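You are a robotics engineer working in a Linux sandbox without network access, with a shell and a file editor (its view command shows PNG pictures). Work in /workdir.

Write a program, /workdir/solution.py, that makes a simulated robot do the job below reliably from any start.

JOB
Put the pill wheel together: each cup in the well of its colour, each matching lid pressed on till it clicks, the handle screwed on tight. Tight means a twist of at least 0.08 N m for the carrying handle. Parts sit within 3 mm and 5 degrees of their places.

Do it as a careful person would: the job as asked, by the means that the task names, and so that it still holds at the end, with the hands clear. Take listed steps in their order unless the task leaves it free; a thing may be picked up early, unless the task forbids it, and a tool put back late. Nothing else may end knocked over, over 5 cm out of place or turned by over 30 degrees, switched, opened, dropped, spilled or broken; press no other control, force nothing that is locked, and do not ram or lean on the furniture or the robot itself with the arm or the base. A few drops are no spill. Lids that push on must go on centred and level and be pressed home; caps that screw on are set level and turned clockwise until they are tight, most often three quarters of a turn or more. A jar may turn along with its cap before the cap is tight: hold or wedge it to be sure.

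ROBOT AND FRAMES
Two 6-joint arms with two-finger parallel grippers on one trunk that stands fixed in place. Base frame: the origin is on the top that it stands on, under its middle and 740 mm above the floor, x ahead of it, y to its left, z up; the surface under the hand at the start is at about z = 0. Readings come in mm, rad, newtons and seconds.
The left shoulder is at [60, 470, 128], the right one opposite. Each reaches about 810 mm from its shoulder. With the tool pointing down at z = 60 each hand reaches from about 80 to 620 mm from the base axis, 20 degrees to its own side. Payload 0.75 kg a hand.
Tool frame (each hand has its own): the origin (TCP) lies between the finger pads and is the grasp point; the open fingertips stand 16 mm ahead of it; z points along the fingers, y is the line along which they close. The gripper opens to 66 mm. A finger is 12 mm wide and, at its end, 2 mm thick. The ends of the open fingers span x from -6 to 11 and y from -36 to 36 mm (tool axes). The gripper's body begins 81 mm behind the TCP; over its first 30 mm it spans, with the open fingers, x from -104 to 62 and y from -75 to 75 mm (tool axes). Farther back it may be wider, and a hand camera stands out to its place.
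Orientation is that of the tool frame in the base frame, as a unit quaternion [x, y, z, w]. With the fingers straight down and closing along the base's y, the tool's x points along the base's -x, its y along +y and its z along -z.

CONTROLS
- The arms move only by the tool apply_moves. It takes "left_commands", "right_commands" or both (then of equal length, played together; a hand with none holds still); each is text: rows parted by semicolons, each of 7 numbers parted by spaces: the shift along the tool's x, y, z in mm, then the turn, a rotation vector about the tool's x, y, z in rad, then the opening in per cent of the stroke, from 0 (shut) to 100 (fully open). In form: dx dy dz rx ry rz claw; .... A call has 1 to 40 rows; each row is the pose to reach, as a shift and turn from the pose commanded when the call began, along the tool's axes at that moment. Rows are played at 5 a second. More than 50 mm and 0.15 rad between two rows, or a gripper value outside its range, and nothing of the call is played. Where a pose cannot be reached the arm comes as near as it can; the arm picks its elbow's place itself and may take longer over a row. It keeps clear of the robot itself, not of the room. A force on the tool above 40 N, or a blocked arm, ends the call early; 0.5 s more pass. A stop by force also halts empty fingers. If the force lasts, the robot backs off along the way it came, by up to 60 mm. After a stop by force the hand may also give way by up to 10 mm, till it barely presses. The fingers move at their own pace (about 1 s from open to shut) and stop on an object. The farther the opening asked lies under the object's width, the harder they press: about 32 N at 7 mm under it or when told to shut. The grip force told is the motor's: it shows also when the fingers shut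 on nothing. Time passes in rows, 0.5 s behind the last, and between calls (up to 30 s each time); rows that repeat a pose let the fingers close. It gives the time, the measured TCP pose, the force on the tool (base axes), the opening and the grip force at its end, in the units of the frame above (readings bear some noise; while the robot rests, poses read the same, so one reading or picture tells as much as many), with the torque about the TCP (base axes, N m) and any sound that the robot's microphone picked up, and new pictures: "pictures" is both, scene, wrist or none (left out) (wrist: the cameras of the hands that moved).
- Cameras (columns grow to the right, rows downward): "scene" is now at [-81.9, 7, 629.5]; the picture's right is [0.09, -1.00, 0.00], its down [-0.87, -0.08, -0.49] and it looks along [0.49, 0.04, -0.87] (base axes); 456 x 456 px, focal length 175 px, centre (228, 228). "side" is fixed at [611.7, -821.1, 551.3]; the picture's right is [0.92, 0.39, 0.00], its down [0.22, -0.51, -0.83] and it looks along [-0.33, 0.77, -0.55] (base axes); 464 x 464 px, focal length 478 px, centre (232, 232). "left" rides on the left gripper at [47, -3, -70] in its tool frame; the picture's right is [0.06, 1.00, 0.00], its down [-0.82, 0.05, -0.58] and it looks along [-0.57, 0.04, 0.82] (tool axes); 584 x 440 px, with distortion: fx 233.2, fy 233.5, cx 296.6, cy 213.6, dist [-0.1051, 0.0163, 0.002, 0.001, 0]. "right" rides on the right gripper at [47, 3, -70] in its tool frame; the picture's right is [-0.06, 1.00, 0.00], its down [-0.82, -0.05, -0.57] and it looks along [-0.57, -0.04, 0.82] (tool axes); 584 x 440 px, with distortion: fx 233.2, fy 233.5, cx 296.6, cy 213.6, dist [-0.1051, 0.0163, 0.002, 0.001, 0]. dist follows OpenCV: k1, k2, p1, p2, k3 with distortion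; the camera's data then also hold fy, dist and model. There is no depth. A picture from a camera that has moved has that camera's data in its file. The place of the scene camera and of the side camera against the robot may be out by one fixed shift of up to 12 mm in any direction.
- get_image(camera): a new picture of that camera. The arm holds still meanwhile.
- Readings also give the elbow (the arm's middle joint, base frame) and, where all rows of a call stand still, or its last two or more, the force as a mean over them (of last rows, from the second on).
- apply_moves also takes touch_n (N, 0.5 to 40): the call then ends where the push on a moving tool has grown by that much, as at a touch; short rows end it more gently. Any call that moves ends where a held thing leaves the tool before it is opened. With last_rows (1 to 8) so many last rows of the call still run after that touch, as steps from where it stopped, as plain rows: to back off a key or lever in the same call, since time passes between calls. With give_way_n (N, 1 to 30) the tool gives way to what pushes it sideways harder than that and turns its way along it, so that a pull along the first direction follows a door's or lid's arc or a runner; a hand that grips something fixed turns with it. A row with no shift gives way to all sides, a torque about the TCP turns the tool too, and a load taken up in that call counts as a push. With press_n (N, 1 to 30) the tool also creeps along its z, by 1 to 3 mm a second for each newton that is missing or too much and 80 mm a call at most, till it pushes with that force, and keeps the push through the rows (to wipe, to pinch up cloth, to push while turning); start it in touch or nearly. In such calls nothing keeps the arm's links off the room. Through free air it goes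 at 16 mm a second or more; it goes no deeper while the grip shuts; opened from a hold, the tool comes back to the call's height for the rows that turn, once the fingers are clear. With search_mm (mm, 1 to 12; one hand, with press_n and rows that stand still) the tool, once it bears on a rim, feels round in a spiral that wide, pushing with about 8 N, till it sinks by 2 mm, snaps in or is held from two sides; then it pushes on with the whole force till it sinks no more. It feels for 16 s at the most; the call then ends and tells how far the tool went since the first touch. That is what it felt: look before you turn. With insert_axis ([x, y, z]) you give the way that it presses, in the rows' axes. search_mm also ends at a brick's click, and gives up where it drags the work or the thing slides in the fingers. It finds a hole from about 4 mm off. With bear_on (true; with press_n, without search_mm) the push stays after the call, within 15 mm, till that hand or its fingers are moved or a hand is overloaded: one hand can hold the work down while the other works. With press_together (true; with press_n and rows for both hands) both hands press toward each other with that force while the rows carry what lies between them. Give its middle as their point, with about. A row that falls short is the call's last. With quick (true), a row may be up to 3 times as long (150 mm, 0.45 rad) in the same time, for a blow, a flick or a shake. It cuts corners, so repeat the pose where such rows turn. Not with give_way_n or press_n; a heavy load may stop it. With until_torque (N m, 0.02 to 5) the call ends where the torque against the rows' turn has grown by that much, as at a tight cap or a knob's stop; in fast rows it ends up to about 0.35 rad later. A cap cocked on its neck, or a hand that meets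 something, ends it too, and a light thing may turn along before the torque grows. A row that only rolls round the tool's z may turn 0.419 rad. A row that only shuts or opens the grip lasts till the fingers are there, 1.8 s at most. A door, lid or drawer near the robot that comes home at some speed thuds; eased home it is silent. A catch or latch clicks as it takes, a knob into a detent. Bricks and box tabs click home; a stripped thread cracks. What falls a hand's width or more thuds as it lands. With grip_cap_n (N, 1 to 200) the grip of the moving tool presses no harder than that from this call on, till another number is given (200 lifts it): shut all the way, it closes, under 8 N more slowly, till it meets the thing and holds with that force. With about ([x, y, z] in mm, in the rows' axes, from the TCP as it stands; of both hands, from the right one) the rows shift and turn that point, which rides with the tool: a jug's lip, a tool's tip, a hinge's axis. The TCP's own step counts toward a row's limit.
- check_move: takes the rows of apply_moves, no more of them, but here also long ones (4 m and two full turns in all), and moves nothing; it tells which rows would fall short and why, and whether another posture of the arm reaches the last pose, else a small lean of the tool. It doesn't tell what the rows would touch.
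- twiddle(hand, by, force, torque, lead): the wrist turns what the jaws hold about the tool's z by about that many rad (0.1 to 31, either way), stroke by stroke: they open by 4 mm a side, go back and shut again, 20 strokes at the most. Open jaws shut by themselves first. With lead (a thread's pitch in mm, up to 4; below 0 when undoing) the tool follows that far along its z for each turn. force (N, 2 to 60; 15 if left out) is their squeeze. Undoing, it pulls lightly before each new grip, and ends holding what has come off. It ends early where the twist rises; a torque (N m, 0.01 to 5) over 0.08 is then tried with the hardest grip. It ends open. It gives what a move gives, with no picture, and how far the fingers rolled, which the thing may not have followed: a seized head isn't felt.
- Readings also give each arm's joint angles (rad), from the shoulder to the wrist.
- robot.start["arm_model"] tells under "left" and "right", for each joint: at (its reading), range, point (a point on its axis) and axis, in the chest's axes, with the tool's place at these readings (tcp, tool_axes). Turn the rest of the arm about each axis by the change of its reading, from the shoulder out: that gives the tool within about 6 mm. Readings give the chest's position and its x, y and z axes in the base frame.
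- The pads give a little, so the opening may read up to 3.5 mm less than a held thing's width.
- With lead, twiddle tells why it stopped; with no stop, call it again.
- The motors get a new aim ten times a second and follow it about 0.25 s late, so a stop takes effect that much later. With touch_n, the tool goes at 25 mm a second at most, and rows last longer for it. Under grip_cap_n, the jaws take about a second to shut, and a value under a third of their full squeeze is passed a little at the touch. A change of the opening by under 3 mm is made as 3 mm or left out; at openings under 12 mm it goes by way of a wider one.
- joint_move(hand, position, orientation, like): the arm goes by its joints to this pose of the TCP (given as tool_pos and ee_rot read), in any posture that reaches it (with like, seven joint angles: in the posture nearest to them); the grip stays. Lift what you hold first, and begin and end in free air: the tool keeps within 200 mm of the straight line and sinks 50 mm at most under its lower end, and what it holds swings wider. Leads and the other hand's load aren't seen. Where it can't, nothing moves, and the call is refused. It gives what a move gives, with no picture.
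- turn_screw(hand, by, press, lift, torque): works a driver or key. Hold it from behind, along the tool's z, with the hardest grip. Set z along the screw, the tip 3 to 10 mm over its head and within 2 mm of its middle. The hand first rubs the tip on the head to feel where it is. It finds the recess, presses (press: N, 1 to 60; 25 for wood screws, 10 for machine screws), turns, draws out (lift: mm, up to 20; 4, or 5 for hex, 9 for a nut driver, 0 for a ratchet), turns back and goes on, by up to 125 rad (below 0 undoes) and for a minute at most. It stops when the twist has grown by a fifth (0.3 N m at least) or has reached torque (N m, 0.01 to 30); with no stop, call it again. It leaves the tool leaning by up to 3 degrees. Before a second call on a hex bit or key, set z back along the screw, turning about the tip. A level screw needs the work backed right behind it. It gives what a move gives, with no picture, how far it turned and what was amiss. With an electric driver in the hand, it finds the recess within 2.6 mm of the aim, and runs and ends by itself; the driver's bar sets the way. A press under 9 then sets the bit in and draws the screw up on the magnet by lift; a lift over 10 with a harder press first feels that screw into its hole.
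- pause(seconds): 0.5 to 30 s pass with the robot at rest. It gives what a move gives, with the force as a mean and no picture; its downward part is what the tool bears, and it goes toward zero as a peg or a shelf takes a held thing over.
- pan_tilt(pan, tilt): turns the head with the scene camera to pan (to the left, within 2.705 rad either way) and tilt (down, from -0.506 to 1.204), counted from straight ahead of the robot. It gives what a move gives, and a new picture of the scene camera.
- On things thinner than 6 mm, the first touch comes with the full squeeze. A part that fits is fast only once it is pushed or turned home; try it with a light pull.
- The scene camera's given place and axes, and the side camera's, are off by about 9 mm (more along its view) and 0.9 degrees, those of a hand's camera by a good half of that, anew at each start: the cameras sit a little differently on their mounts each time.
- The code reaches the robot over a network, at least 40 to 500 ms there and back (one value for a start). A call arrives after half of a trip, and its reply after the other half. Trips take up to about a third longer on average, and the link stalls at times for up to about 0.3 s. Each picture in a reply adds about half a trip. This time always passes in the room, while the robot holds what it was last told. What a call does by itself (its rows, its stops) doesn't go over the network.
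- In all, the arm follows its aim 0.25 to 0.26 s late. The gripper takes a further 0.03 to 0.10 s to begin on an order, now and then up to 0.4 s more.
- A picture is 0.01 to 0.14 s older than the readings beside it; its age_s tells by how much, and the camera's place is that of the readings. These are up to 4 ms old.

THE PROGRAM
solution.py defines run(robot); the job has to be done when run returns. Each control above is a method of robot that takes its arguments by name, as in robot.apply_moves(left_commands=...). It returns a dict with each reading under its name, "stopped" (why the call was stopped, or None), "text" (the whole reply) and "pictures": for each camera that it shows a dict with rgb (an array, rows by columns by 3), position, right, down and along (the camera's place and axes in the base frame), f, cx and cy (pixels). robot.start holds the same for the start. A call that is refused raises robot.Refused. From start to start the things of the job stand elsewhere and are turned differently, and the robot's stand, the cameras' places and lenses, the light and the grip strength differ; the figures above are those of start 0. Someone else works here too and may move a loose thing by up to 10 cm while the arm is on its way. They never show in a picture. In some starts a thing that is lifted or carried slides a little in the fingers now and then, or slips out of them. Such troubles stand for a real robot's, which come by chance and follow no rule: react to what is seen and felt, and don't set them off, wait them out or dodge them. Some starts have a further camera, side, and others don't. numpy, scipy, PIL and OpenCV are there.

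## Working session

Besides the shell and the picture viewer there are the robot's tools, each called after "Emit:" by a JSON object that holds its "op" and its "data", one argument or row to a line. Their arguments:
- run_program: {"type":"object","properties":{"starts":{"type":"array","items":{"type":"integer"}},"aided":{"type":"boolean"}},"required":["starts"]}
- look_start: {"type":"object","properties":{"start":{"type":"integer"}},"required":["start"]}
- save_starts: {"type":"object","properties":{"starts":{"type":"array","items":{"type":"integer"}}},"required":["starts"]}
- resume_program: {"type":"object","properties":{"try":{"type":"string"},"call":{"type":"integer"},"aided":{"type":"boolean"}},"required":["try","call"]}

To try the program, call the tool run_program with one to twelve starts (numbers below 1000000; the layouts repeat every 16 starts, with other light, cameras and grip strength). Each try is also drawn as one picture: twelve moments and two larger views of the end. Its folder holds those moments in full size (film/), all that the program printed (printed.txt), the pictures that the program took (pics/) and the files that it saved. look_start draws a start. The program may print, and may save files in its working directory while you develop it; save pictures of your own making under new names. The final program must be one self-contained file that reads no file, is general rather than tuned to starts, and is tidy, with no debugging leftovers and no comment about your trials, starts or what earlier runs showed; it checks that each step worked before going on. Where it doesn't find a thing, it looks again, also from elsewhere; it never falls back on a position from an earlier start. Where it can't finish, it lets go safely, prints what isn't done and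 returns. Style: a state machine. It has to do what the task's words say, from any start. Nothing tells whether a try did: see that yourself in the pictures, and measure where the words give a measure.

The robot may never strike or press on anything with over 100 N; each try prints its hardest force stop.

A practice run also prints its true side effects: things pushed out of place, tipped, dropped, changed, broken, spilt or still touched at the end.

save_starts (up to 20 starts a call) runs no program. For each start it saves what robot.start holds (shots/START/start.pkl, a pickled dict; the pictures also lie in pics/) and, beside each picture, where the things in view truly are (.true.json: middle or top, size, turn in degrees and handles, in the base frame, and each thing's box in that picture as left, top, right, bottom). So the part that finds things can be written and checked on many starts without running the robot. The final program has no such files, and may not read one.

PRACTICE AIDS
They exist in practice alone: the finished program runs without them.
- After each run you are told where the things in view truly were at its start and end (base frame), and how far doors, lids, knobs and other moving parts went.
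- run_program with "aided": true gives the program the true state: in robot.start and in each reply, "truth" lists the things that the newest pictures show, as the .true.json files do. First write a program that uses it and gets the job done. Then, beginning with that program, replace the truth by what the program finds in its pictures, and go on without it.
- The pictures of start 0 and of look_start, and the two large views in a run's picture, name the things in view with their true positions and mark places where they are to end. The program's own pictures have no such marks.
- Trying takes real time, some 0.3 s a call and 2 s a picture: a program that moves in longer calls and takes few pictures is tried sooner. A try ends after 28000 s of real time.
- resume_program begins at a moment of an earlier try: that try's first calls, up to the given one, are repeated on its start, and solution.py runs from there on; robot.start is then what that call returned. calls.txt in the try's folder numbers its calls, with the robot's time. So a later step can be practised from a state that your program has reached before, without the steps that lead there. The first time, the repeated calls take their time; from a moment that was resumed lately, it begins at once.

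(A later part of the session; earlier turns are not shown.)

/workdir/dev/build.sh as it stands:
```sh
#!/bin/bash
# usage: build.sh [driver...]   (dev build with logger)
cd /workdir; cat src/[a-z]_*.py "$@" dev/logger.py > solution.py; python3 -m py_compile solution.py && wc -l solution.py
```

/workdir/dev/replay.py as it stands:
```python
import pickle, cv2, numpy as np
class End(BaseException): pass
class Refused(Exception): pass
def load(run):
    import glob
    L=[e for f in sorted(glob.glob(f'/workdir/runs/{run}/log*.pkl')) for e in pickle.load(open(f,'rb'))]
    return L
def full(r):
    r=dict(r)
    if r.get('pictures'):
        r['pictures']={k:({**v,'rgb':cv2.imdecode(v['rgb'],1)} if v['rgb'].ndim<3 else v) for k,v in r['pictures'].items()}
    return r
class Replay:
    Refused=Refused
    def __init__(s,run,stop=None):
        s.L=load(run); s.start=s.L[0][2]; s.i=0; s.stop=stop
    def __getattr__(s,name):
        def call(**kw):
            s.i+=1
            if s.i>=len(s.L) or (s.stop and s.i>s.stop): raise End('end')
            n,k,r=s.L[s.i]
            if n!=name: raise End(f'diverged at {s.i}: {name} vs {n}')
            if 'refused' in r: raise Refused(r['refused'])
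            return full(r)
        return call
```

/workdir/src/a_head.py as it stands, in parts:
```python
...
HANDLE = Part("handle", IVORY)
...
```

```bash
cd /workdir && cat src/[a-z]_*.py > solution.py && python3 -m py_compile solution.py && cat src/b_vision.py
```

```text
# ---------------------------------------------------------------- pictures

Body = namedtuple("Body", "colour pieces hole", defaults=((),))
Fit = namedtuple("Fit", "frame covariance support count")
Sighting = namedtuple("Sighting", "overlap frame")


class Picture:
    """A white-balanced picture with its camera model, colour classes and hidden pixels."""

    def __init__(self, data, frame=None):
        self.focal = np.array([data["f"], data.get("fy", data["f"])])
        self.centre = np.array([data["cx"], data["cy"]])
        self.distortion = np.asarray(data.get("dist", np.zeros(5)), float)
        self.frame = self.stated_frame(data) if frame is None else frame
        rgb = data["rgb"].astype(np.float32)
        self.shape = rgb.shape[:2]
        self.hidden = np.zeros(self.shape, np.uint8)
        tint, self.level = self.neutral(rgb)
        self.rgb = rgb / tint
        self.smooth = cv2.GaussianBlur(self.rgb, (0, 0), 0.6)
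        hue, self.saturation, self.value = cv2.split(cv2.cvtColor(self.smooth, cv2.COLOR_RGB2HSV))
        off = np.abs((hue[..., None] - HUES.astype(np.float32) + 180) % 360 - 180)
        nearest = off.argmin(-1)
        tinted = (off.min(-1) < HUE_SPREAD[nearest]) & (self.saturation * self.value > 0.1 * self.level)
        self.faint_classes = np.where(tinted & (self.saturation > FAINT), nearest, WHITE)
        self.classes = np.where(self.saturation > VIVID, self.faint_classes, WHITE)

    @staticmethod
    def stated_frame(data):
        axes = np.column_stack([data["right"], data["down"], data["along"]])
        return pose(data["position"], Rotation.from_matrix(axes).as_matrix())

    def neutral(self, rgb):
        """The tint and the brightness of the table top."""
        pixels = np.stack(np.meshgrid(np.arange(2, self.shape[1], 5), np.arange(2, self.shape[0], 5)), -1)
        samples = rgb[pixels[..., 1], pixels[..., 0]]
        table = on_table(self.on_level(pixels, 0.0))
        samples = samples[table] if table.sum() > 200 else samples.reshape(-1, 3)
        brightness = samples.mean(1)
        usable = (brightness > 0.55 * np.percentile(brightness, 80)) & (samples.max(1) < 250)
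        if usable.sum() > 50:
            samples, brightness = samples[usable], brightness[usable]
        tints = samples / np.maximum(brightness, 1)[:, None]
        near = np.ones(len(tints), bool)
        for width in (0.3, 0.15, 0.08):
            distance = norm(tints - np.median(tints[near], axis=0))
            near = distance <= max(width, distance.min())
        return np.median(tints[near], axis=0).clip(0.3), float(np.median(brightness[near]))

    def pixels(self, points):
        """Projects points given in the camera's frame."""
        flat = points[..., :2] / np.maximum(points[..., 2:], 1.0)
        return self.distort(flat.clip(-8, 8)) * self.focal + self.centre

    def distort(self, flat):
        k1, k2, p1, p2, k3 = self.distortion
        x, y = flat[..., 0], flat[..., 1]
        r = np.minimum(x * x + y * y, 5.0)
        gain = 1 + r * (k1 + r * (k2 + r * k3))
        return np.stack([x * gain + 2 * p1 * x * y + p2 * (r + 2 * x * x),
                         y * gain + 2 * p2 * x * y + p1 * (r + 2 * y * y)], -1)

    def project(self, points):
        return self.pixels(carry(inverse(self.frame), points))

    def on_level(self, pixels, height):
        """Where the rays through these pixels meet a level plane."""
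        wanted = (np.asarray(pixels, float) - self.centre) / self.focal
        flat = wanted
        for _ in range(10):
            flat = flat + wanted - self.distort(flat)
        rays = np.concatenate([flat, np.ones_like(flat[..., :1])], -1) @ self.frame[:3, :3].T
        origin = self.frame[:3, 3]
        return origin + rays * (height - origin[2]) / np.minimum(rays[..., 2:], -1e-3)

    def usable(self, pixels, margin=2):
        inside = ((pixels >= margin) & (pixels < np.array(self.shape[::-1]) - 1 - margin)).all(-1)
        return inside & (lookup(self.hidden, pixels) == 0)

    def cover(self, points, canvas=None, value=1):
        """Paints the convex outline of points in the base frame, by default as hidden."""
        canvas = self.hidden if canvas is None else canvas
        hull = cv2.convexHull(np.round(self.project(points) * 8).astype(np.int32))
        cv2.fillConvexPoly(canvas, hull, int(value), shift=3)
        return canvas

    def hide_fingers(self, tool, opening):
        corners = FINGER_OUTLINE + [0, opening / 2, 0]
        outline = np.vstack([np.linspace(a, b, 6) for a, b in zip(corners, np.roll(corners, -1, 0))])
        for side in (-1, 1):
            polygon = np.round(self.project(carry(tool, outline * [1, side, 1]))).astype(np.int32)
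            cv2.fillPoly(self.hidden, [polygon], 1)
            cv2.polylines(self.hidden, [polygon], True, 1, 3)
        self.hidden[int(0.9 * self.shape[0]):] = 1


def on_table(points):
    return (points[..., 0] > -50) & (points[..., 0] < 720) & (np.abs(points[..., 1]) < 660)


def lookup(image, pixels):
    columns = np.round(pixels[..., 0]).clip(0, image.shape[1] - 1).astype(int)
    return image[np.round(pixels[..., 1]).clip(0, image.shape[0] - 1).astype(int), columns]


def sample(image, pixels):
    pixels = pixels.astype(np.float32)
    return cv2.remap(image, pixels[..., 0], pixels[..., 1], cv2.INTER_LINEAR)


def morph(mask, operation, rows, columns=None):
    return cv2.morphologyEx(mask.astype(np.uint8), operation, np.ones((rows, columns or rows), np.uint8))


def chroma_axis(colour):
    rgb = cv2.cvtColor(np.float32([[[HUES[colour], 1, 1]]]), cv2.COLOR_HSV2RGB)[0, 0]
    return (rgb - rgb.mean()) / norm(rgb - rgb.mean())


# ---------------------------------------------------------------- fitting outlines

def silhouette(picture, frame, piece, spacing=3.5):
    """Points along the outline of a convex piece, with their pixels and outward normals."""
    seen = carry(inverse(picture.frame) @ frame, piece)
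    if seen[:, 2].min() < 8:
        return np.zeros((0, 3)), np.zeros((0, 2)), np.zeros((0, 2))
    hull = cv2.convexHull((seen[:, :2] / seen[:, 2:]).astype(np.float32), returnPoints=False).ravel()
    hull = np.r_[hull, hull[0]]
    corners = picture.pixels(seen[hull])
    lengths = np.r_[0, np.cumsum(norm(np.diff(corners, axis=0)))]
    at = np.linspace(0, lengths[-1], int(np.clip(lengths[-1] / spacing, 12, 300)), endpoint=False)
    points = np.stack([np.interp(at, lengths, piece[hull, i]) for i in range(3)], -1)
    pixels = picture.project(carry(frame, points))
    along = np.roll(pixels, -1, 0) - np.roll(pixels, 1, 0)
    normals = np.c_[along[:, 1], -along[:, 0]] / np.maximum(norm(along), 1e-6)[:, None]
    return points, pixels, normals * np.sign(np.sum(normals * (pixels - pixels.mean(0))))


def body_mask(picture, frame, body):
    shape = np.zeros(picture.shape, np.uint8)
    for piece in body.pieces:
        picture.cover(carry(frame, piece), shape)
    if len(body.hole):
        upper, lower = (picture.cover(carry(frame, rim), np.zeros_like(shape)) for rim in body.hole)
        shape &= ~(upper & lower)
    return shape


def visible_outlines(picture, frame, bodies, ground=None):
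    """Yields (colour, points, pixels, normals) where a body stands out against plain background."""
    owner = np.zeros(picture.shape, np.uint8)
    distance = [norm(carry(frame, body.pieces[0].mean(0)) - picture.frame[:3, 3]) for body in bodies]
    for index in np.argsort(distance)[::-1]:
        owner[body_mask(picture, frame, bodies[index]) > 0] = index + 1
    edges = [(index + 1, body.colour, piece, 1) for index, body in enumerate(bodies) for piece in body.pieces]
    edges += [(index + 1, body.colour, rim, -1) for index, body in enumerate(bodies) for rim in body.hole]
    edges += [] if ground is None else [(0, WHITE, ground, 1)]
    for label, colour, piece, outward in edges:
        points, pixels, normals = silhouette(picture, frame, piece)
        normals = normals * outward
        keep = lookup(owner, pixels - 1.5 * normals) == label
        for gap in (1.5, 3.5):
            keep &= lookup(owner, pixels + gap * normals) == 0
        for gap in (-2.5, 2.5):
            keep &= picture.usable(pixels + gap * normals)
        if keep.any():
            yield colour, points[keep], pixels[keep], normals[keep]


def find_edges(picture, colour, pixels, normals, reach):
    """Searches along the normals for the edge of a body. Returns offsets and which were found."""
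    offsets = np.arange(-reach - 2.0, reach + 2.01, 0.5)
    path = pixels[:, None] + normals[:, None] * offsets[:, None]
    profile = sample(picture.rgb, path)
    brightness = profile.mean(2)
    chroma = norm(profile - brightness[..., None])
    vividness = chroma / (brightness + 0.1 * picture.level)
    inner, outer = np.s_[:, :-8], np.s_[:, 8:]
    if colour == BLACK:
        signal = -brightness
        valid = brightness[inner] < 0.7 * brightness[outer]
    elif colour == IVORY:
        tones = np.log(sample(picture.smooth, path) + 0.2 * picture.level) * picture.level
        change = np.diff(tones, axis=1, prepend=tones[:, :1])
        signal = -np.cumsum(norm(change) - 0.2 * change.sum(2), axis=1)
        valid = (vividness[inner] < 0.25) & (norm(tones[inner] - tones[outer]) > 0.06 * picture.level)
    elif colour == WHITE:
        signal = brightness
        valid = ((brightness[inner] > 1.08 * brightness[outer]) & (brightness[outer] > 0.25 * picture.level)
                 & (vividness[inner] < 0.2) & (vividness[outer] < 0.2))
    else:
        signal = profile @ chroma_axis(colour)
        valid = ((signal[inner] > 0.9 * chroma[inner]) & (vividness[inner] > 0.11)
                 & (vividness[outer] < 0.45 * vividness[inner]) & (signal[outer] < 0.5 * signal[inner]))
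    usable = picture.usable(path, 0)
    valid &= usable[inner] & usable[outer]
    drop = (signal[:, 3:-5] - signal[:, 5:-3]) * valid * (1 - 0.4 * (offsets[4:-4] / reach) ** 2)
    best, rows = drop.argmax(1), np.arange(len(pixels))
    window = signal[rows[:, None], best[:, None] + np.arange(9)]
    weight = np.maximum(window[:, :-1] - window[:, 1:], 0) ** 2 + 1e-9
    exact = offsets[best + 4] + weight @ (0.5 * np.arange(8) - 1.75) / weight.sum(1)
    return exact, drop[rows, best] > 0.02 * picture.level


def adjust(project, step, prior, pixels, normals, reach):
    """Robustly moves projected points onto edges. Returns the step, its covariance, the misses."""
    def miss(trial):
        return np.sum((project(trial) - pixels) * normals, axis=1)

    slope = derivative(lambda d: miss(step + d), len(step))
    known = np.linalg.inv(prior)
    for scale in np.geomspace(max(reach / 2, 0.6), max(reach / 7, 0.5), 5):
        error = miss(step)
        weight = 1 / (1 + (error / scale) ** 2) / max(scale, 1.0) ** 2
        covariance = np.linalg.inv(known + slope.T @ (slope * weight[:, None]))
        step = step - covariance @ (slope.T @ (weight * error) + known @ step)
    return step, covariance, miss(step)


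def fit_outline(picture, guess, prior, bodies, reaches, ground=None):
    """The pose of known bodies near a guess; the search narrows through the reaches (pixels)."""
    step, covariance, matched, expected = np.zeros(6), prior, 0, 1
    for reach in reaches:
        found, expected = [], 0
        for colour, points, pixels, normals in visible_outlines(picture, guess @ nudge(step), bodies, ground):
            offsets, ok = find_edges(picture, colour, pixels, normals, reach)
            found.append(np.c_[points, pixels + normals * offsets[:, None], normals][ok])
            expected += len(points)
        found = np.vstack(found + [np.zeros((0, 7))])
        if len(found) < 6:
            return Fit(guess, prior, 0.0, 0)
        step, covariance, misses = adjust(
            lambda trial: picture.project(carry(guess @ nudge(trial), found[:, :3])),
            step, prior, found[:, 3:5], found[:, 5:], reach)
        matched = int(np.sum(np.abs(misses) < 1.0))
    return Fit(guess @ nudge(step), covariance, matched / expected, matched)


def fit_fingers(picture, tool, opening):
    """The pose of the fingers in a hand picture, as a step from the assumed tool pose."""
    spans = ((2, 1, 0.04, 0.7, 20), (3, 2, 0.2, 0.8, 8), (5, 4, 0.3, 0.95, 20))
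    corners = FINGER_OUTLINE + [0, opening / 2, 0]
    points, ahead = (np.vstack([(corners[a] + np.linspace(start + lead, end + lead, count)[:, None]
                                 * (corners[b] - corners[a])) * [1, side, 1]
                                for side in (-1, 1) for a, b, start, end, count in spans])
                     for lead in (0.0, 0.01))
    sides = np.repeat([1, -1], len(points) // 2)[:, None]
    prior = np.diag(np.square([7, 7, 7, 0.012, 0.012, 0.012]))
    step, covariance, support = np.zeros(6), prior, 0.0
    for reach in (40, 30, 16, 8, 4, 3):
        frame = tool @ nudge(step)
        pixels = picture.project(carry(frame, points))
        along = picture.project(carry(frame, ahead)) - pixels
        normals = sides * np.c_[along[:, 1], -along[:, 0]] / norm(along)[:, None]
        offsets, ok = find_edges(picture, BLACK, pixels, normals, reach)
        if ok.sum() < 20:
            return Fit(np.eye(4), prior, 0.0, 0)
        step, covariance, misses = adjust(
            lambda trial: picture.project(carry(tool @ nudge(trial), points[ok])),
            step, prior, (pixels + normals * offsets[:, None])[ok], normals[ok], reach)
        support = np.sum(np.abs(misses) < 1.0) / len(points)
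    return Fit(nudge(step), covariance, support, int(ok.sum()))


PLATE_RIM = circle(PLATE_RADIUS, PLATE_TOP - 1.4, count=120)


def body_of(part):
    """A part's colour and its shape as convex pieces."""
    profile = PROFILES[part.kind]
    spans = (profile[:3], profile[2:4], profile[3:]) if part == HANDLE else (profile,)
    return Body(part.colour, [lathe(span) for span in spans])


def seat_of(part):
    """Where a part's foot belongs, in the wheel's frame."""
    if part == HANDLE:
        return UP * PLATE_TOP
    return WELLS[part.colour] + UP * LID_SEAT * (part.kind == "lid")


def wheel_bodies(fitted):
    """The seven wells with what they hold."""
    bodies = []
    for colour, well in enumerate(WELLS):
        pieces = [np.vstack([circle(RING_OUTER, z, well) for z in (PLATE_TOP, RING_TOP)])]
        hole = [circle(RING_INNER, z, well) for z in (PLATE_TOP, RING_TOP - 1.2)]
        held = [lathe(PROFILES[part.kind], seat_of(part)) for part in PARTS if part in fitted and part.colour == colour]
        bodies.append(Body(colour, pieces + held, () if held else hole))
    return bodies


# ---------------------------------------------------------------- finding things

def top_view(picture, image, grid, height):
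    """An image resampled as seen from above on a level plane; zero where it isn't seen."""
    points = np.dstack([grid, np.full(grid.shape[:2], height)])
    seen = carry(inverse(picture.frame), points)
    pixels = picture.pixels(seen)
    visible = picture.usable(pixels, 0) & (seen[..., 2] > 0.4 * norm(seen))
    return sample(image.astype(np.float32), pixels) * visible


def table_grid(centre, half_size, cell):
    ticks = np.arange(-half_size, half_size + cell / 2, cell)
    return np.dstack(np.meshgrid(centre[0] + ticks, centre[1] + ticks, indexing="ij"))


def find_wheel(picture, centre, half_size, fitted, cell=2.5):
    """The pose where most wells show their colours, and a score for each well."""
    grid = table_grid(centre, half_size + 95, cell)
    radius = norm(table_grid((0, 0), 30, cell))
    brightness = picture.rgb.mean(2)
    chroma = picture.rgb - brightness[..., None]
    responses = []
    for colour in range(7):
        along = chroma @ chroma_axis(colour)
        across = np.sqrt(np.maximum(np.sum(chroma ** 2, axis=2) - along ** 2, 0))
        strength = ((along - 2.0 * across) / (brightness + 0.1 * picture.level) / 0.25).clip(0, 1)
        filled = Part("cup", colour) in fitted
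        top = PLATE_TOP + HEIGHT["cup"] - 3 if filled else RING_TOP - 2
        footprint = np.minimum(*(top_view(picture, strength, grid, z) for z in (PLATE_TOP + 3, top)))
        solid = (radius < 19) if filled else (radius > 17.5) & (radius < 23)
        clear = (radius > 26) & (radius < 30) | ((radius < 11) & (not filled))
        kernel = solid / solid.sum() - 0.7 * clear / clear.sum()
        response = cv2.filter2D(footprint, -1, kernel.astype(np.float32))
        responses.append(np.sqrt(cv2.GaussianBlur(response, (0, 0), 2.0 / cell).clip(0)))
    border = int(round(70 / cell))
    rows, columns = np.array(grid.shape[:2]) - 2 * border
    best = (-1.0, None, None)
    for yaw in np.arange(0, 2 * np.pi, 0.05):
        shifts = border + np.round(carry(about_z(yaw), WELLS)[:, :2] / cell).astype(int)
        scores = np.array([r[i:i + rows, j:j + columns] for r, (i, j) in zip(responses, shifts)])
        total = scores.sum(0)
        i, j = np.unravel_index(total.argmax(), total.shape)
        if total[i, j] > best[0]:
            best = (total[i, j], pose([*grid[i + border, j + border], 0]) @ about_z(yaw), scores[:, i, j])
    return best[1:]


def find_sheets(picture, wheel, cell=5.0):
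    """The outlines on the table of big pale things that stand at its far side."""
    grid = table_grid((90, 0), 650, cell)
    busy = top_view(picture, (picture.value > 1.25 * picture.level) | (picture.classes != WHITE), grid, 0.0) > 0.5
    busy &= (norm(grid - wheel[:2, 3]) > PLATE_RADIUS + 25) & (np.abs(grid[..., 1]) < 540)
    busy[-1] = True
    busy = morph(busy, cv2.MORPH_CLOSE, 3)
    solid = morph(cv2.fillPoly(np.zeros_like(busy), contours(busy), 1), cv2.MORPH_OPEN, 9, 31)
    hulls = [cv2.convexHull(contour)[:, 0] for contour in contours(solid) if contour[:, 0, 1].max() == len(grid) - 1]
    return [grid[hull[:, 1], hull[:, 0]] for hull in hulls]


def contours(mask):
    return cv2.findContours(mask, cv2.RETR_EXTERNAL, cv2.CHAIN_APPROX_SIMPLE)[0]


def pale_mask(picture, contrast):
    """Where the picture is colourless and brighter than the table round about."""
    shrink = max(1.0, 130 * picture.focal[0] / picture.frame[2, 3] / 31)
    brightness = np.where(picture.hidden > 0, picture.level, picture.value).clip(0, 255).astype(np.uint8)
    small = cv2.resize(brightness, None, fx=1 / shrink, fy=1 / shrink, interpolation=cv2.INTER_AREA)
    background = cv2.resize(cv2.medianBlur(small, 31), picture.shape[::-1])
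    return (picture.value > contrast * np.maximum(background, 0.6 * picture.level)) & (picture.saturation < 0.38)


def blobs(picture, colour, faint):
    """Filled masks of the patches of one colour."""
    shown = picture.hidden == 0
    classes = picture.faint_classes if faint else picture.classes
    mask = pale_mask(picture, 1.08 if faint else 1.2) if colour == IVORY else classes == colour
    for contour in contours(morph(mask & shown, cv2.MORPH_CLOSE, 3 if colour == IVORY else 5)):
        if cv2.contourArea(contour) >= 14:
            outline = contour if colour == IVORY else cv2.convexHull(contour)
            yield cv2.fillPoly(np.zeros(picture.shape, np.uint8), [outline], 1) & shown


def plain_around(picture, blob):
    """How much of a blob's surroundings looks like bare table."""
    near, far = (morph(blob, cv2.MORPH_DILATE, size) for size in (7, 15))
    ring = (far > near) & (picture.hidden == 0)
    plain = (picture.classes[ring] == WHITE) & (np.abs(picture.value[ring] / picture.level - 0.9) < 0.45)
    return plain.sum() / max(len(plain), 1)


def centroid(mask):
    moments = cv2.moments(mask, True)
    return np.array([moments["m10"], moments["m01"]]) / max(moments["m00"], 1)


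def match_blob(picture, blob, body, attitude):
    """Shifts a body over the table until it covers a blob."""
    corners = np.vstack(body.pieces)
    middle = carry(attitude, corners.mean(0))
    wanted = picture.on_level(centroid(blob), middle[2])
    frame = pose(wanted - middle) @ attitude
    for last in (False, False, True):
        shape = body_mask(picture, frame, body) & (picture.hidden == 0)
        if last or not shape.any():
            shown = picture.usable(picture.project(carry(frame, corners))).mean()
            overlap = np.count_nonzero(shape & blob) / np.count_nonzero(shape | blob)
            return Sighting(overlap * min(1.0, 0.3 + shown), frame)
        frame = pose(wanted - picture.on_level(centroid(shape), middle[2])) @ frame


def pointing(kind, middle, axis):
    """The pose of a part with this middle and this axis."""
    attitude = about_z(bearing(axis)) @ about_y(np.arctan2(norm(axis[:2]), axis[2]))
    return pose(middle) @ attitude @ pose(-UP * HEIGHT[kind] / 2)


def lying(kind, yaw):
    return pointing(kind, UP * RADIUS[kind], about_z(yaw)[:3, 0])


def end_over_end(kind, frame):
    return frame @ pose(UP * HEIGHT[kind]) @ about_y(np.pi)


def match_part(picture, blob, part, may_lie):
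    """The best reading of a blob as a part that stands on the table, or else lies on it."""
    body, kind = body_of(part), part.kind
    best = match_blob(picture, blob, body, np.eye(4))
    shape = body_mask(picture, best.frame, body) & (picture.hidden == 0)
    size = np.count_nonzero(blob) / max(np.count_nonzero(shape), 1)
    if not may_lie or best.overlap > 0.93 or not 0.3 < size < 3:
        return best
    match = lambda yaw: match_blob(picture, blob, body, lying(kind, yaw))
    overlap = lambda sighting: sighting.overlap
    rough = max(map(match, np.arange(0, 2 * np.pi if kind == "handle" else np.pi, np.pi / 8)), key=overlap)
    fine = max(map(match, bearing(rough.frame[:, 2]) + np.array([-0.16, -0.08, 0, 0.08, 0.16])), key=overlap)
    return fine if fine.overlap > best.overlap + 0.03 else best


def find_stray(views, part):
    """The pose on the wheel that covers the most evidence in (picture, evidence) views, or None."""
    body = body_of(part)

    def covered(frame):
        return np.concatenate([evidence[body_mask(picture, frame, body) > 0] for picture, evidence in views])

    def refine(axis):
        frame = lambda step: pointing(part.kind, middle + 6 * step[:3], rotation(np.r_[0.3 * step[3:], 0]) @ axis)
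        options = {"initial_simplex": np.eye(6, 5), "xatol": 0.05, "fatol": 5}
        return frame(minimize(lambda step: -covered(frame(step)).sum(), np.zeros(5),
                              method="Nelder-Mead", options=options).x)

    grid = table_grid((0, 0), PLATE_RADIUS + 45, 5.0).reshape(-1, 2)
    points = np.vstack([np.c_[grid, np.full(len(grid), height)] for height in range(10, 85, 5)])
    votes = sum(lookup(cv2.GaussianBlur(evidence.clip(0), (0, 0), 8), picture.project(points)) ** 0.5
                for picture, evidence in views)
    middle = points[votes.argmax()]
    tilts = (0.6, 1.2, 1.8, 2.6) if part == HANDLE else (0.6, 1.2)
    axes = [UP] + [carry(about_z(yaw) @ about_y(tilt), UP) for tilt in tilts for yaw in FULL_TURN[::4]]
    best = max(map(refine, axes), key=lambda frame: covered(frame).sum())
    evidence = covered(best)
    return best if np.mean(evidence > 0) > 0.1 + 3 * np.mean(evidence == -1) else None


def shows_top(picture, kind, frame):
    """Whether the end that a pose has on top is a cup's mouth or a lid's label; None if in doubt."""
    end, grid = frame @ pose(UP * HEIGHT[kind]), table_grid((0, 0), 17, 1.0)
    radius, sight = norm(grid), (picture.frame - end)[:3, 3]
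    pixels = picture.project(carry(end, np.dstack([grid, np.zeros_like(radius)])))
    if sight @ end[:3, 2] < 0.45 * norm(sight) or not picture.usable(pixels[radius < 17]).all():
        return None
    face = cv2.GaussianBlur(sample(picture.rgb, pixels), (0, 0), 0.7)
    if kind == "cup":  # a mouth has its rim brighter than its middle
        sign, low, high = np.median(norm(face)[np.abs(radius - 16.3) < 0.6]), 1.25, 1.6
    else:  # a label has thin strokes
        disc = cv2.getStructuringElement(cv2.MORPH_ELLIPSE, (7, 7))
        strokes = cv2.morphologyEx(face, cv2.MORPH_CLOSE, disc) - cv2.morphologyEx(face, cv2.MORPH_OPEN, disc)
        sign, low, high = norm(strokes)[radius < 8].mean(), 0.05, 0.09
    sign /= np.median(norm(face)[radius < 10]) + 1
    return None if low < sign < high else sign >= high
```

Emit:
{"op": "run_program", "data": {
  "starts": [208,209,210,211]
}}

```text
start 208: the program ran to its end; ended at 959 s after 488 calls; force stops 0; side effects: none; picture: runs/032_start208/film.png
truly, at the start (base frame, mm): pill wheel middle [326.0, -21.0, 11.0], turned 100.0 degrees; pill cup middle [188.0, 183.0, 20.0], turned -118.0 degrees; pill cup middle [310.0, 187.0, 20.0], turned -37.0 degrees; pill cup middle [361.0, 253.0, 20.0], turned 29.0 degrees; pill cup middle [239.0, 414.0, 20.0], turned 25.0 degrees; pill cup middle [303.0, 379.0, 20.0], turned 116.0 degrees; pill cup middle [188.0, 265.0, 20.0], turned -61.0 degrees; pill cup middle [516.0, 275.0, 20.0], turned -74.0 degrees; pill cup lid middle [579.0, -352.0, 7.0], turned 150.0 degrees; pill cup lid middle [144.0, -125.0, 7.0], turned -174.0 degrees; pill cup lid middle [127.0, -333.0, 7.0], turned -3.0 degrees; pill cup lid middle [187.0, -256.0, 7.0],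 turned -150.0 degrees; pill cup lid middle [555.0, -250.0, 7.0], turned 178.0 degrees; pill cup lid middle [487.0, -164.0, 7.0], turned -168.0 degrees; pill cup lid middle [118.0, -194.0, 7.0], turned -10.0 degrees; carrying handle middle [366.0, -295.0, 16.0], turned -96.0 degrees
truly, at the end (base frame, mm): pill wheel middle [327.0, -22.0, 11.0], turned 100.0 degrees; pill cup middle [392.0, -10.0, 29.0], turned -106.0 degrees; pill cup middle [377.0, -66.0, 29.0], turned 120.0 degrees; pill cup middle [323.0, -87.0, 29.0], turned -132.0 degrees; pill cup middle [273.0, -60.0, 29.0], turned -43.0 degrees; pill cup middle [264.0, -3.0, 29.0], turned 63.0 degrees; pill cup middle [302.0, 40.0, 29.0], turned -113.0 degrees; pill cup middle [359.0, 35.0, 29.0], turned -18.0 degrees; pill cup lid middle [392.0, -10.0, 47.0], turned 175.0 degrees; pill cup lid middle [377.0, -66.0, 47.0], turned 136.0 degrees; pill cup lid middle [323.0, -87.0, 47.0], turned -48.0 degrees; pill cup lid middle [273.0, -60.0, 47.0], turned -68.0 degrees; pill cup lid middle [264.0, -3.0, 47.0], turned -144.0 degrees; pill cup lid middle [302.0, 40.0, 47.0], turned -173.0 degrees; pill cup lid middle [359.0, 35.0, 47.0], turned 60.0 degrees; carrying handle middle [327.0, -22.0, 49.0], turned 40.0 degrees
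The pill wheel is put together.

start 209: the program ran to its end; ended at 913 s after 461 calls; force stops 0; side effects: none; picture: runs/032_start209/film.png
truly, at the start (base frame, mm): pill wheel middle [205.0, -24.0, 11.0], turned -5.0 degrees; pill cup middle [343.0, 274.0, 20.0], turned 101.0 degrees; pill cup middle [364.0, 115.0, 20.0], turned -15.0 degrees; pill cup middle [466.0, 297.0, 20.0], turned -69.0 degrees; pill cup middle [274.0, 184.0, 20.0], turned -169.0 degrees; pill cup middle [451.0, 142.0, 20.0], turned -35.0 degrees; pill cup middle [174.0, 296.0, 20.0], turned 42.0 degrees; pill cup middle [354.0, 367.0, 20.0], turned -63.0 degrees; pill cup lid middle [413.0, -198.0, 7.0], turned 126.0 degrees; pill cup lid middle [256.0, -341.0, 7.0], turned 173.0 degrees; pill cup lid middle [382.0, -466.0, 7.0], turned 24.0 degrees; pill cup lid middle [392.0, -307.0, 7.0], turned -62.0 degrees; pill cup lid middle [101.0, -296.0, 7.0], turned 49.0 degrees; pill cup lid middle [511.0, -315.0, 7.0], turned -177.0 degrees; pill cup lid middle [390.0, -100.0, 7.0], turned -19.0 degrees; carrying handle middle [303.0, -266.0, 16.0], turned -160.0 degrees
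truly, at the end (base frame, mm): pill wheel middle [203.0, -27.0, 11.0], turned -5.0 degrees; pill cup middle [197.0, -93.0, 29.0], turned 49.0 degrees; pill cup middle [148.0, -63.0, 29.0], turned -35.0 degrees; pill cup middle [141.0, -7.0, 29.0], turned -135.0 degrees; pill cup middle [180.0, 35.0, 29.0], turned 141.0 degrees; pill cup middle [237.0, 30.0, 29.0], turned 2.0 degrees; pill cup middle [268.0, -18.0, 29.0], turned 16.0 degrees; pill cup middle [251.0, -73.0, 29.0], turned 0.0 degrees; pill cup lid middle [197.0, -93.0, 47.0], turned 179.0 degrees; pill cup lid middle [148.0, -63.0, 47.0], turned -178.0 degrees; pill cup lid middle [141.0, -7.0, 47.0], turned 77.0 degrees; pill cup lid middle [180.0, 35.0, 47.0], turned -53.0 degrees; pill cup lid middle [237.0, 30.0, 47.0], turned -42.0 degrees; pill cup lid middle [268.0, -18.0, 47.0], turned -33.0 degrees; pill cup lid middle [251.0, -73.0, 47.0], turned -40.0 degrees; carrying handle middle [203.0, -27.0, 49.0], turned 67.0 degrees
The pill wheel is put together.

start 210: the program ran to its end; ended at 1074 s after 475 calls; force stops 0; side effects: none; picture: runs/032_start210/film.png
truly, at the start (base frame, mm): pill wheel middle [249.0, 101.0, 11.0], turned -94.0 degrees; pill cup middle [519.0, 203.0, 20.0], turned 167.0 degrees; pill cup middle [464.0, 263.0, 20.0], turned 79.0 degrees; pill cup middle [272.0, 404.0, 20.0], turned -155.0 degrees; pill cup middle [363.0, 306.0, 20.0], turned -38.0 degrees; pill cup middle [469.0, 129.0, 20.0], turned -120.0 degrees; pill cup middle [248.0, 480.0, 20.0], turned -80.0 degrees; pill cup middle [50.0, 128.0, 20.0], turned 19.0 degrees; pill cup lid middle [106.0, -254.0, 7.0], turned -127.0 degrees; pill cup lid middle [505.0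, -225.0, 7.0], turned -34.0 degrees; pill cup lid middle [340.0, -149.0, 7.0], turned 59.0 degrees; pill cup lid middle [371.0, -229.0, 7.0], turned -68.0 degrees; pill cup lid middle [281.0, -234.0, 7.0], turned 5.0 degrees; pill cup lid middle [524.0, 14.0, 7.0], turned -8.0 degrees; pill cup lid middle [477.0, -79.0, 7.0], turned 35.0 degrees; carrying handle middle [226.0, -147.0, 16.0], turned 123.0 degrees
truly, at the end (base frame, mm): pill wheel middle [247.0, 105.0, 11.0], turned -94.0 degrees; pill cup middle [181.0, 109.0, 29.0], turned 119.0 degrees; pill cup middle [210.0, 158.0, 29.0], turned -17.0 degrees; pill cup middle [265.0, 168.0, 29.0], turned -148.0 degrees; pill cup middle [308.0, 130.0, 29.0], turned -74.0 degrees; pill cup middle [305.0, 73.0, 29.0], turned -156.0 degrees; pill cup middle [258.0, 40.0, 29.0], turned -174.0 degrees; pill cup middle [203.0, 56.0, 29.0], turned 91.0 degrees; pill cup lid middle [181.0, 109.0, 47.0], turned 90.0 degrees; pill cup lid middle [210.0, 158.0, 47.0], turned 82.0 degrees; pill cup lid middle [265.0, 168.0, 47.0], turned -97.0 degrees; pill cup lid middle [308.0, 130.0, 47.0], turned -132.0 degrees; pill cup lid middle [305.0, 73.0, 47.0], turned -135.0 degrees; pill cup lid middle [258.0, 40.0, 47.0], turned 36.0 degrees; pill cup lid middle [203.0, 56.0, 47.0], turned 127.0 degrees; carrying handle middle [247.0, 105.0, 49.0], turned -156.0 degrees
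The pill wheel is put together.

start 211: the program ran to its end; ended at 967 s after 498 calls; force stops 0; side effects: none; picture: runs/032_start211/film.png
truly, at the start (base frame, mm): pill wheel middle [265.0, -43.0, 11.0], turned -38.0 degrees; pill cup middle [275.0, 214.0, 20.0], turned -18.0 degrees; pill cup middle [98.0, 246.0, 20.0], turned -159.0 degrees; pill cup middle [324.0, 317.0, 20.0], turned -129.0 degrees; pill cup middle [469.0, 173.0, 20.0], turned -36.0 degrees; pill cup middle [406.0, 339.0, 20.0], turned 52.0 degrees; pill cup middle [346.0, 190.0, 20.0], turned 66.0 degrees; pill cup middle [215.0, 387.0, 20.0], turned -147.0 degrees; pill cup lid middle [306.0, -343.0, 7.0], turned 133.0 degrees; pill cup lid middle [419.0, -333.0, 7.0], turned 103.0 degrees; pill cup lid middle [179.0, -276.0, 7.0], turned -77.0 degrees; pill cup lid middle [397.0, -408.0, 7.0], turned 68.0 degrees; pill cup lid middle [478.0, -198.0, 7.0], turned 95.0 degrees; pill cup lid middle [487.0, -284.0, 7.0], turned 15.0 degrees; pill cup lid middle [270.0, -253.0, 7.0], turned 108.0 degrees; carrying handle middle [379.0, -260.0, 16.0], turned -7.0 degrees
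truly, at the end (base frame, mm): pill wheel middle [263.0, -47.0, 11.0], turned -37.0 degrees; pill cup middle [225.0, -100.0, 29.0], turned 52.0 degrees; pill cup middle [220.0, 4.0, 29.0], turned 133.0 degrees; pill cup middle [277.0, 18.0, 29.0], turned -13.0 degrees; pill cup middle [322.0, -17.0, 29.0], turned 3.0 degrees; pill cup middle [324.0, -74.0, 29.0], turned -163.0 degrees; pill cup middle [279.0, -111.0, 29.0], turned 78.0 degrees; pill cup lid middle [225.0, -100.0, 47.0], turned 171.0 degrees; pill cup lid middle [198.0, -50.0, 47.0], turned 129.0 degrees; pill cup lid middle [220.0, 4.0, 47.0], turned -96.0 degrees; pill cup lid middle [277.0, 18.0, 47.0], turned 54.0 degrees; pill cup lid middle [322.0, -17.0, 47.0], turned 90.0 degrees; pill cup lid middle [324.0, -74.0, 47.0], turned 131.0 degrees; pill cup lid middle [279.0, -111.0, 47.0], turned 102.0 degrees; carrying handle middle [263.0, -47.0, 49.0], turned 60.0 degrees; fish oil bottle middle [700.0, -550.0, 43.0], turned -98.0 degrees
The pill wheel is put together.
```

```bash
cd /workdir && cp -r src src_v4 && cat dev/logger.py && cat dev/d.sh && cat dev/diag.py && cat /tmp/r.py; ls runs | tail -20; df -h /workdir | tail -1
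```

```text
# ---- development only
import pickle as _pickle, traceback as _traceback, time as _time
class _Logged:
    def __init__(self, robot):
        self._robot, self.start, self.Refused, self.log = robot, robot.start, robot.Refused, []
        self.log.append(("start", {}, robot.start))
    def __getattr__(self, name):
        method = getattr(self._robot, name)
        def call(**kw):
            try:
                reply = method(**kw)
            except self._robot.Refused as e:
                self.log.append((name, kw, {"refused": str(e)})); raise
            slim = dict(reply)
            if reply.get("pictures"):
                slim["pictures"] = {k: {**v, "rgb": cv2.imencode(".png", v["rgb"])[1]} for k, v in reply["pictures"].items()}
            self.log.append((name, kw, slim))
            return reply
        return call
_trace = []
_STATES = "prepare calibrate survey choose search approach grasp lift back_off set_down put_aside deliver insert press release screw tighten next_stroke regrip recover finish inspect carry_to_spot start_thread leave_handle back_out search_wheel search_table check_ends postpone".split()
def _wrap(name):
    original = getattr(Job, name)
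    def state(self):
        if name != "choose":
            _trace.append("%d t%.0f %s %s %s" % (len(self.robot.log), next((r["t"] for _, _, r in reversed(self.robot.log) if "t" in r), 0), name, self.part and name_of(self.part), self.arm and self.arm.name))
        return original(self)
    state.__name__ = name
    setattr(Job, name, state)
for _name in _STATES:
    if hasattr(Job, _name): _wrap(_name)
_run = run
def run(robot):
    logged = _Logged(robot)
    t0 = _time.process_time()
    try:
        _run(logged)
    except Exception:
        print(_traceback.format_exc())
    finally:
        for k in range(0, len(logged.log), 80): _pickle.dump(logged.log[k:k + 80], open("log%03d.pkl" % (k // 80), "wb"))
        open("trace.txt", "w").write("\n".join(_trace) + "\n")
        print("calls", len(logged.log), "cpu %.0f" % (_time.process_time() - t0), dict(Counter(s.split()[2] for s in _trace)))
#!/bin/bash
python3 dev/diag.py "$@" 2>&1 | sed -e 's/tool //; s/TRUE mid-seat/T/; s/est-true/e/; s/ W \[.*\] [-0-9.]* / /; s/  */ /g; s/\[ /[/g' | cut -c1-190
"""diag.py RUN first last : replay and print what the program believed against the truth"""
import sys; sys.path.insert(0,'dev')
from replay import *
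run_=sys.argv[1]; first=int(sys.argv[2]); last=int(sys.argv[3])
src=open(f'runs/{run_}/solution.py').read().split('# ---- development only')[0]
exec(src)
np.set_printoptions(precision=1,suppress=True,linewidth=200,floatmode='fixed')
R=Replay(run_,last); J=[None]
def out(s):
    if R.i>=first: sys.stderr.write(s+'\n')
_i=Job.__init__
def init(self,r): J[0]=self; _i(self,r)
Job.__init__=init
NAME={'cup':'pill cup','lid':'pill cup lid','handle':'carrying handle'}
def truth(reply,part,near):
    ts=[t for t in reply.get('truth') or [] if t['name']==(NAME[part.kind] if part else 'pill wheel')]
    return min(ts,key=lambda t:norm(np.array(t['centre'])-near)) if ts else None
_p=Arm.play
def play(self,commands,*a,**k):
    r=_p(self,commands,*a,**k); j=J[0]
    s='%3d %s n%2d tool %s F %s op %.1f'%(R.i,self.name[0],len(commands),self.tool()[:3,3],self.force,self.opening)
    if j.held and j.goal is not None:
        f=self.tool()@j.grip
        s+=' off %s tilt %s'%(j.off_goal(),np.degrees(f[:2,2]))
        t=truth(self.reply,j.part,middle_of(j.part,f)); w=truth(self.reply,None,np.zeros(3))
        if t and w:
            W=pose([*w['centre'][:2],0])@about_z(np.radians(w['yaw']-90))
            s+=' TRUE mid-seat %s est-true %s'%(np.array(t['centre'])-carry(W,seat_of(j.part)+UP*HEIGHT[j.part.kind]/2),middle_of(j.part,f)-t['centre'])+' tt %s W %s %s'%(t['tilt'],w['centre'][:2],w['yaw'])
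    if self.reply.get('heard'): s+=' heard %s'%self.reply['heard']
    out(s+' '+(r or '')); return r
Arm.play=play
_f=fit_outline
def fit_outline(picture,guess,prior,bodies,reaches,ground=None):
    f=_f(picture,guess,prior,bodies,reaches,ground); st=step_of(inverse(guess)@f.frame)
    out('       fit %s r%d sup %.2f n %d step %s %s'%('wheel' if len(bodies)>1 else 'part',reaches[0],f.support,f.count,st[:3],np.degrees(st[3:])))
    return f
for n in "prepare calibrate survey search approach grasp lift back_off set_down put_aside deliver insert press release screw tighten next_stroke regrip recover finish inspect tamp carry_to_spot start_thread leave_handle back_out search_wheel search_table check_ends postpone".split():
    if hasattr(Job,n):
        def mk(n,o):
            def st(self): out('== %s %s'%(n,self.part and name_of(self.part))); return o(self)
            st.__name__=n; return st
        setattr(Job,n,mk(n,getattr(Job,n)))
if __name__=='__main__':
    try: run(R)
    except BaseException as e: print(repr(e))
import sys; sys.argv=['x','031_start63','1','36']
src_=open('dev/diag.py').read().replace("split('# ---- development only')[0]","split('# ---- development only\\n')[0]").replace("if __name__=='__main__':","R.log=[]\nif 1:")
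exec(src_)
np.set_printoptions(precision=3,suppress=True,floatmode='maxprec'); print(J[0].arms[1].errors, J[0].arms[1].mount[:3,3], J[0].arms[0].errors)
023_start48
024_start47
024_start50
025_start15
026_start47
026_start50
027_start47
027_start63
028_start51
028_start52
029_start51
029_start52
029_start53
029_start54
030_start63
031_start63
032_start208
032_start209
032_start210
032_start211
/dev/vda        252G  4.8G   77G   6% /
```

```bash
cd /workdir && cat > dev/x_handle.py <<'EOF'


# ---- development only: drop the handle several times
class _Again(set):
    left = 5
    def add(self, part):
        self.left -= 1
        if self.left == 0: set.add(self, part)
_dropped = _Again()
_DROP, _SEED, MOST_TRIES = {HANDLE}, 0, 40
EOF
dev/build.sh dev/x_drop.py dev/x_handle.py
```

```text
2059 solution.py
```

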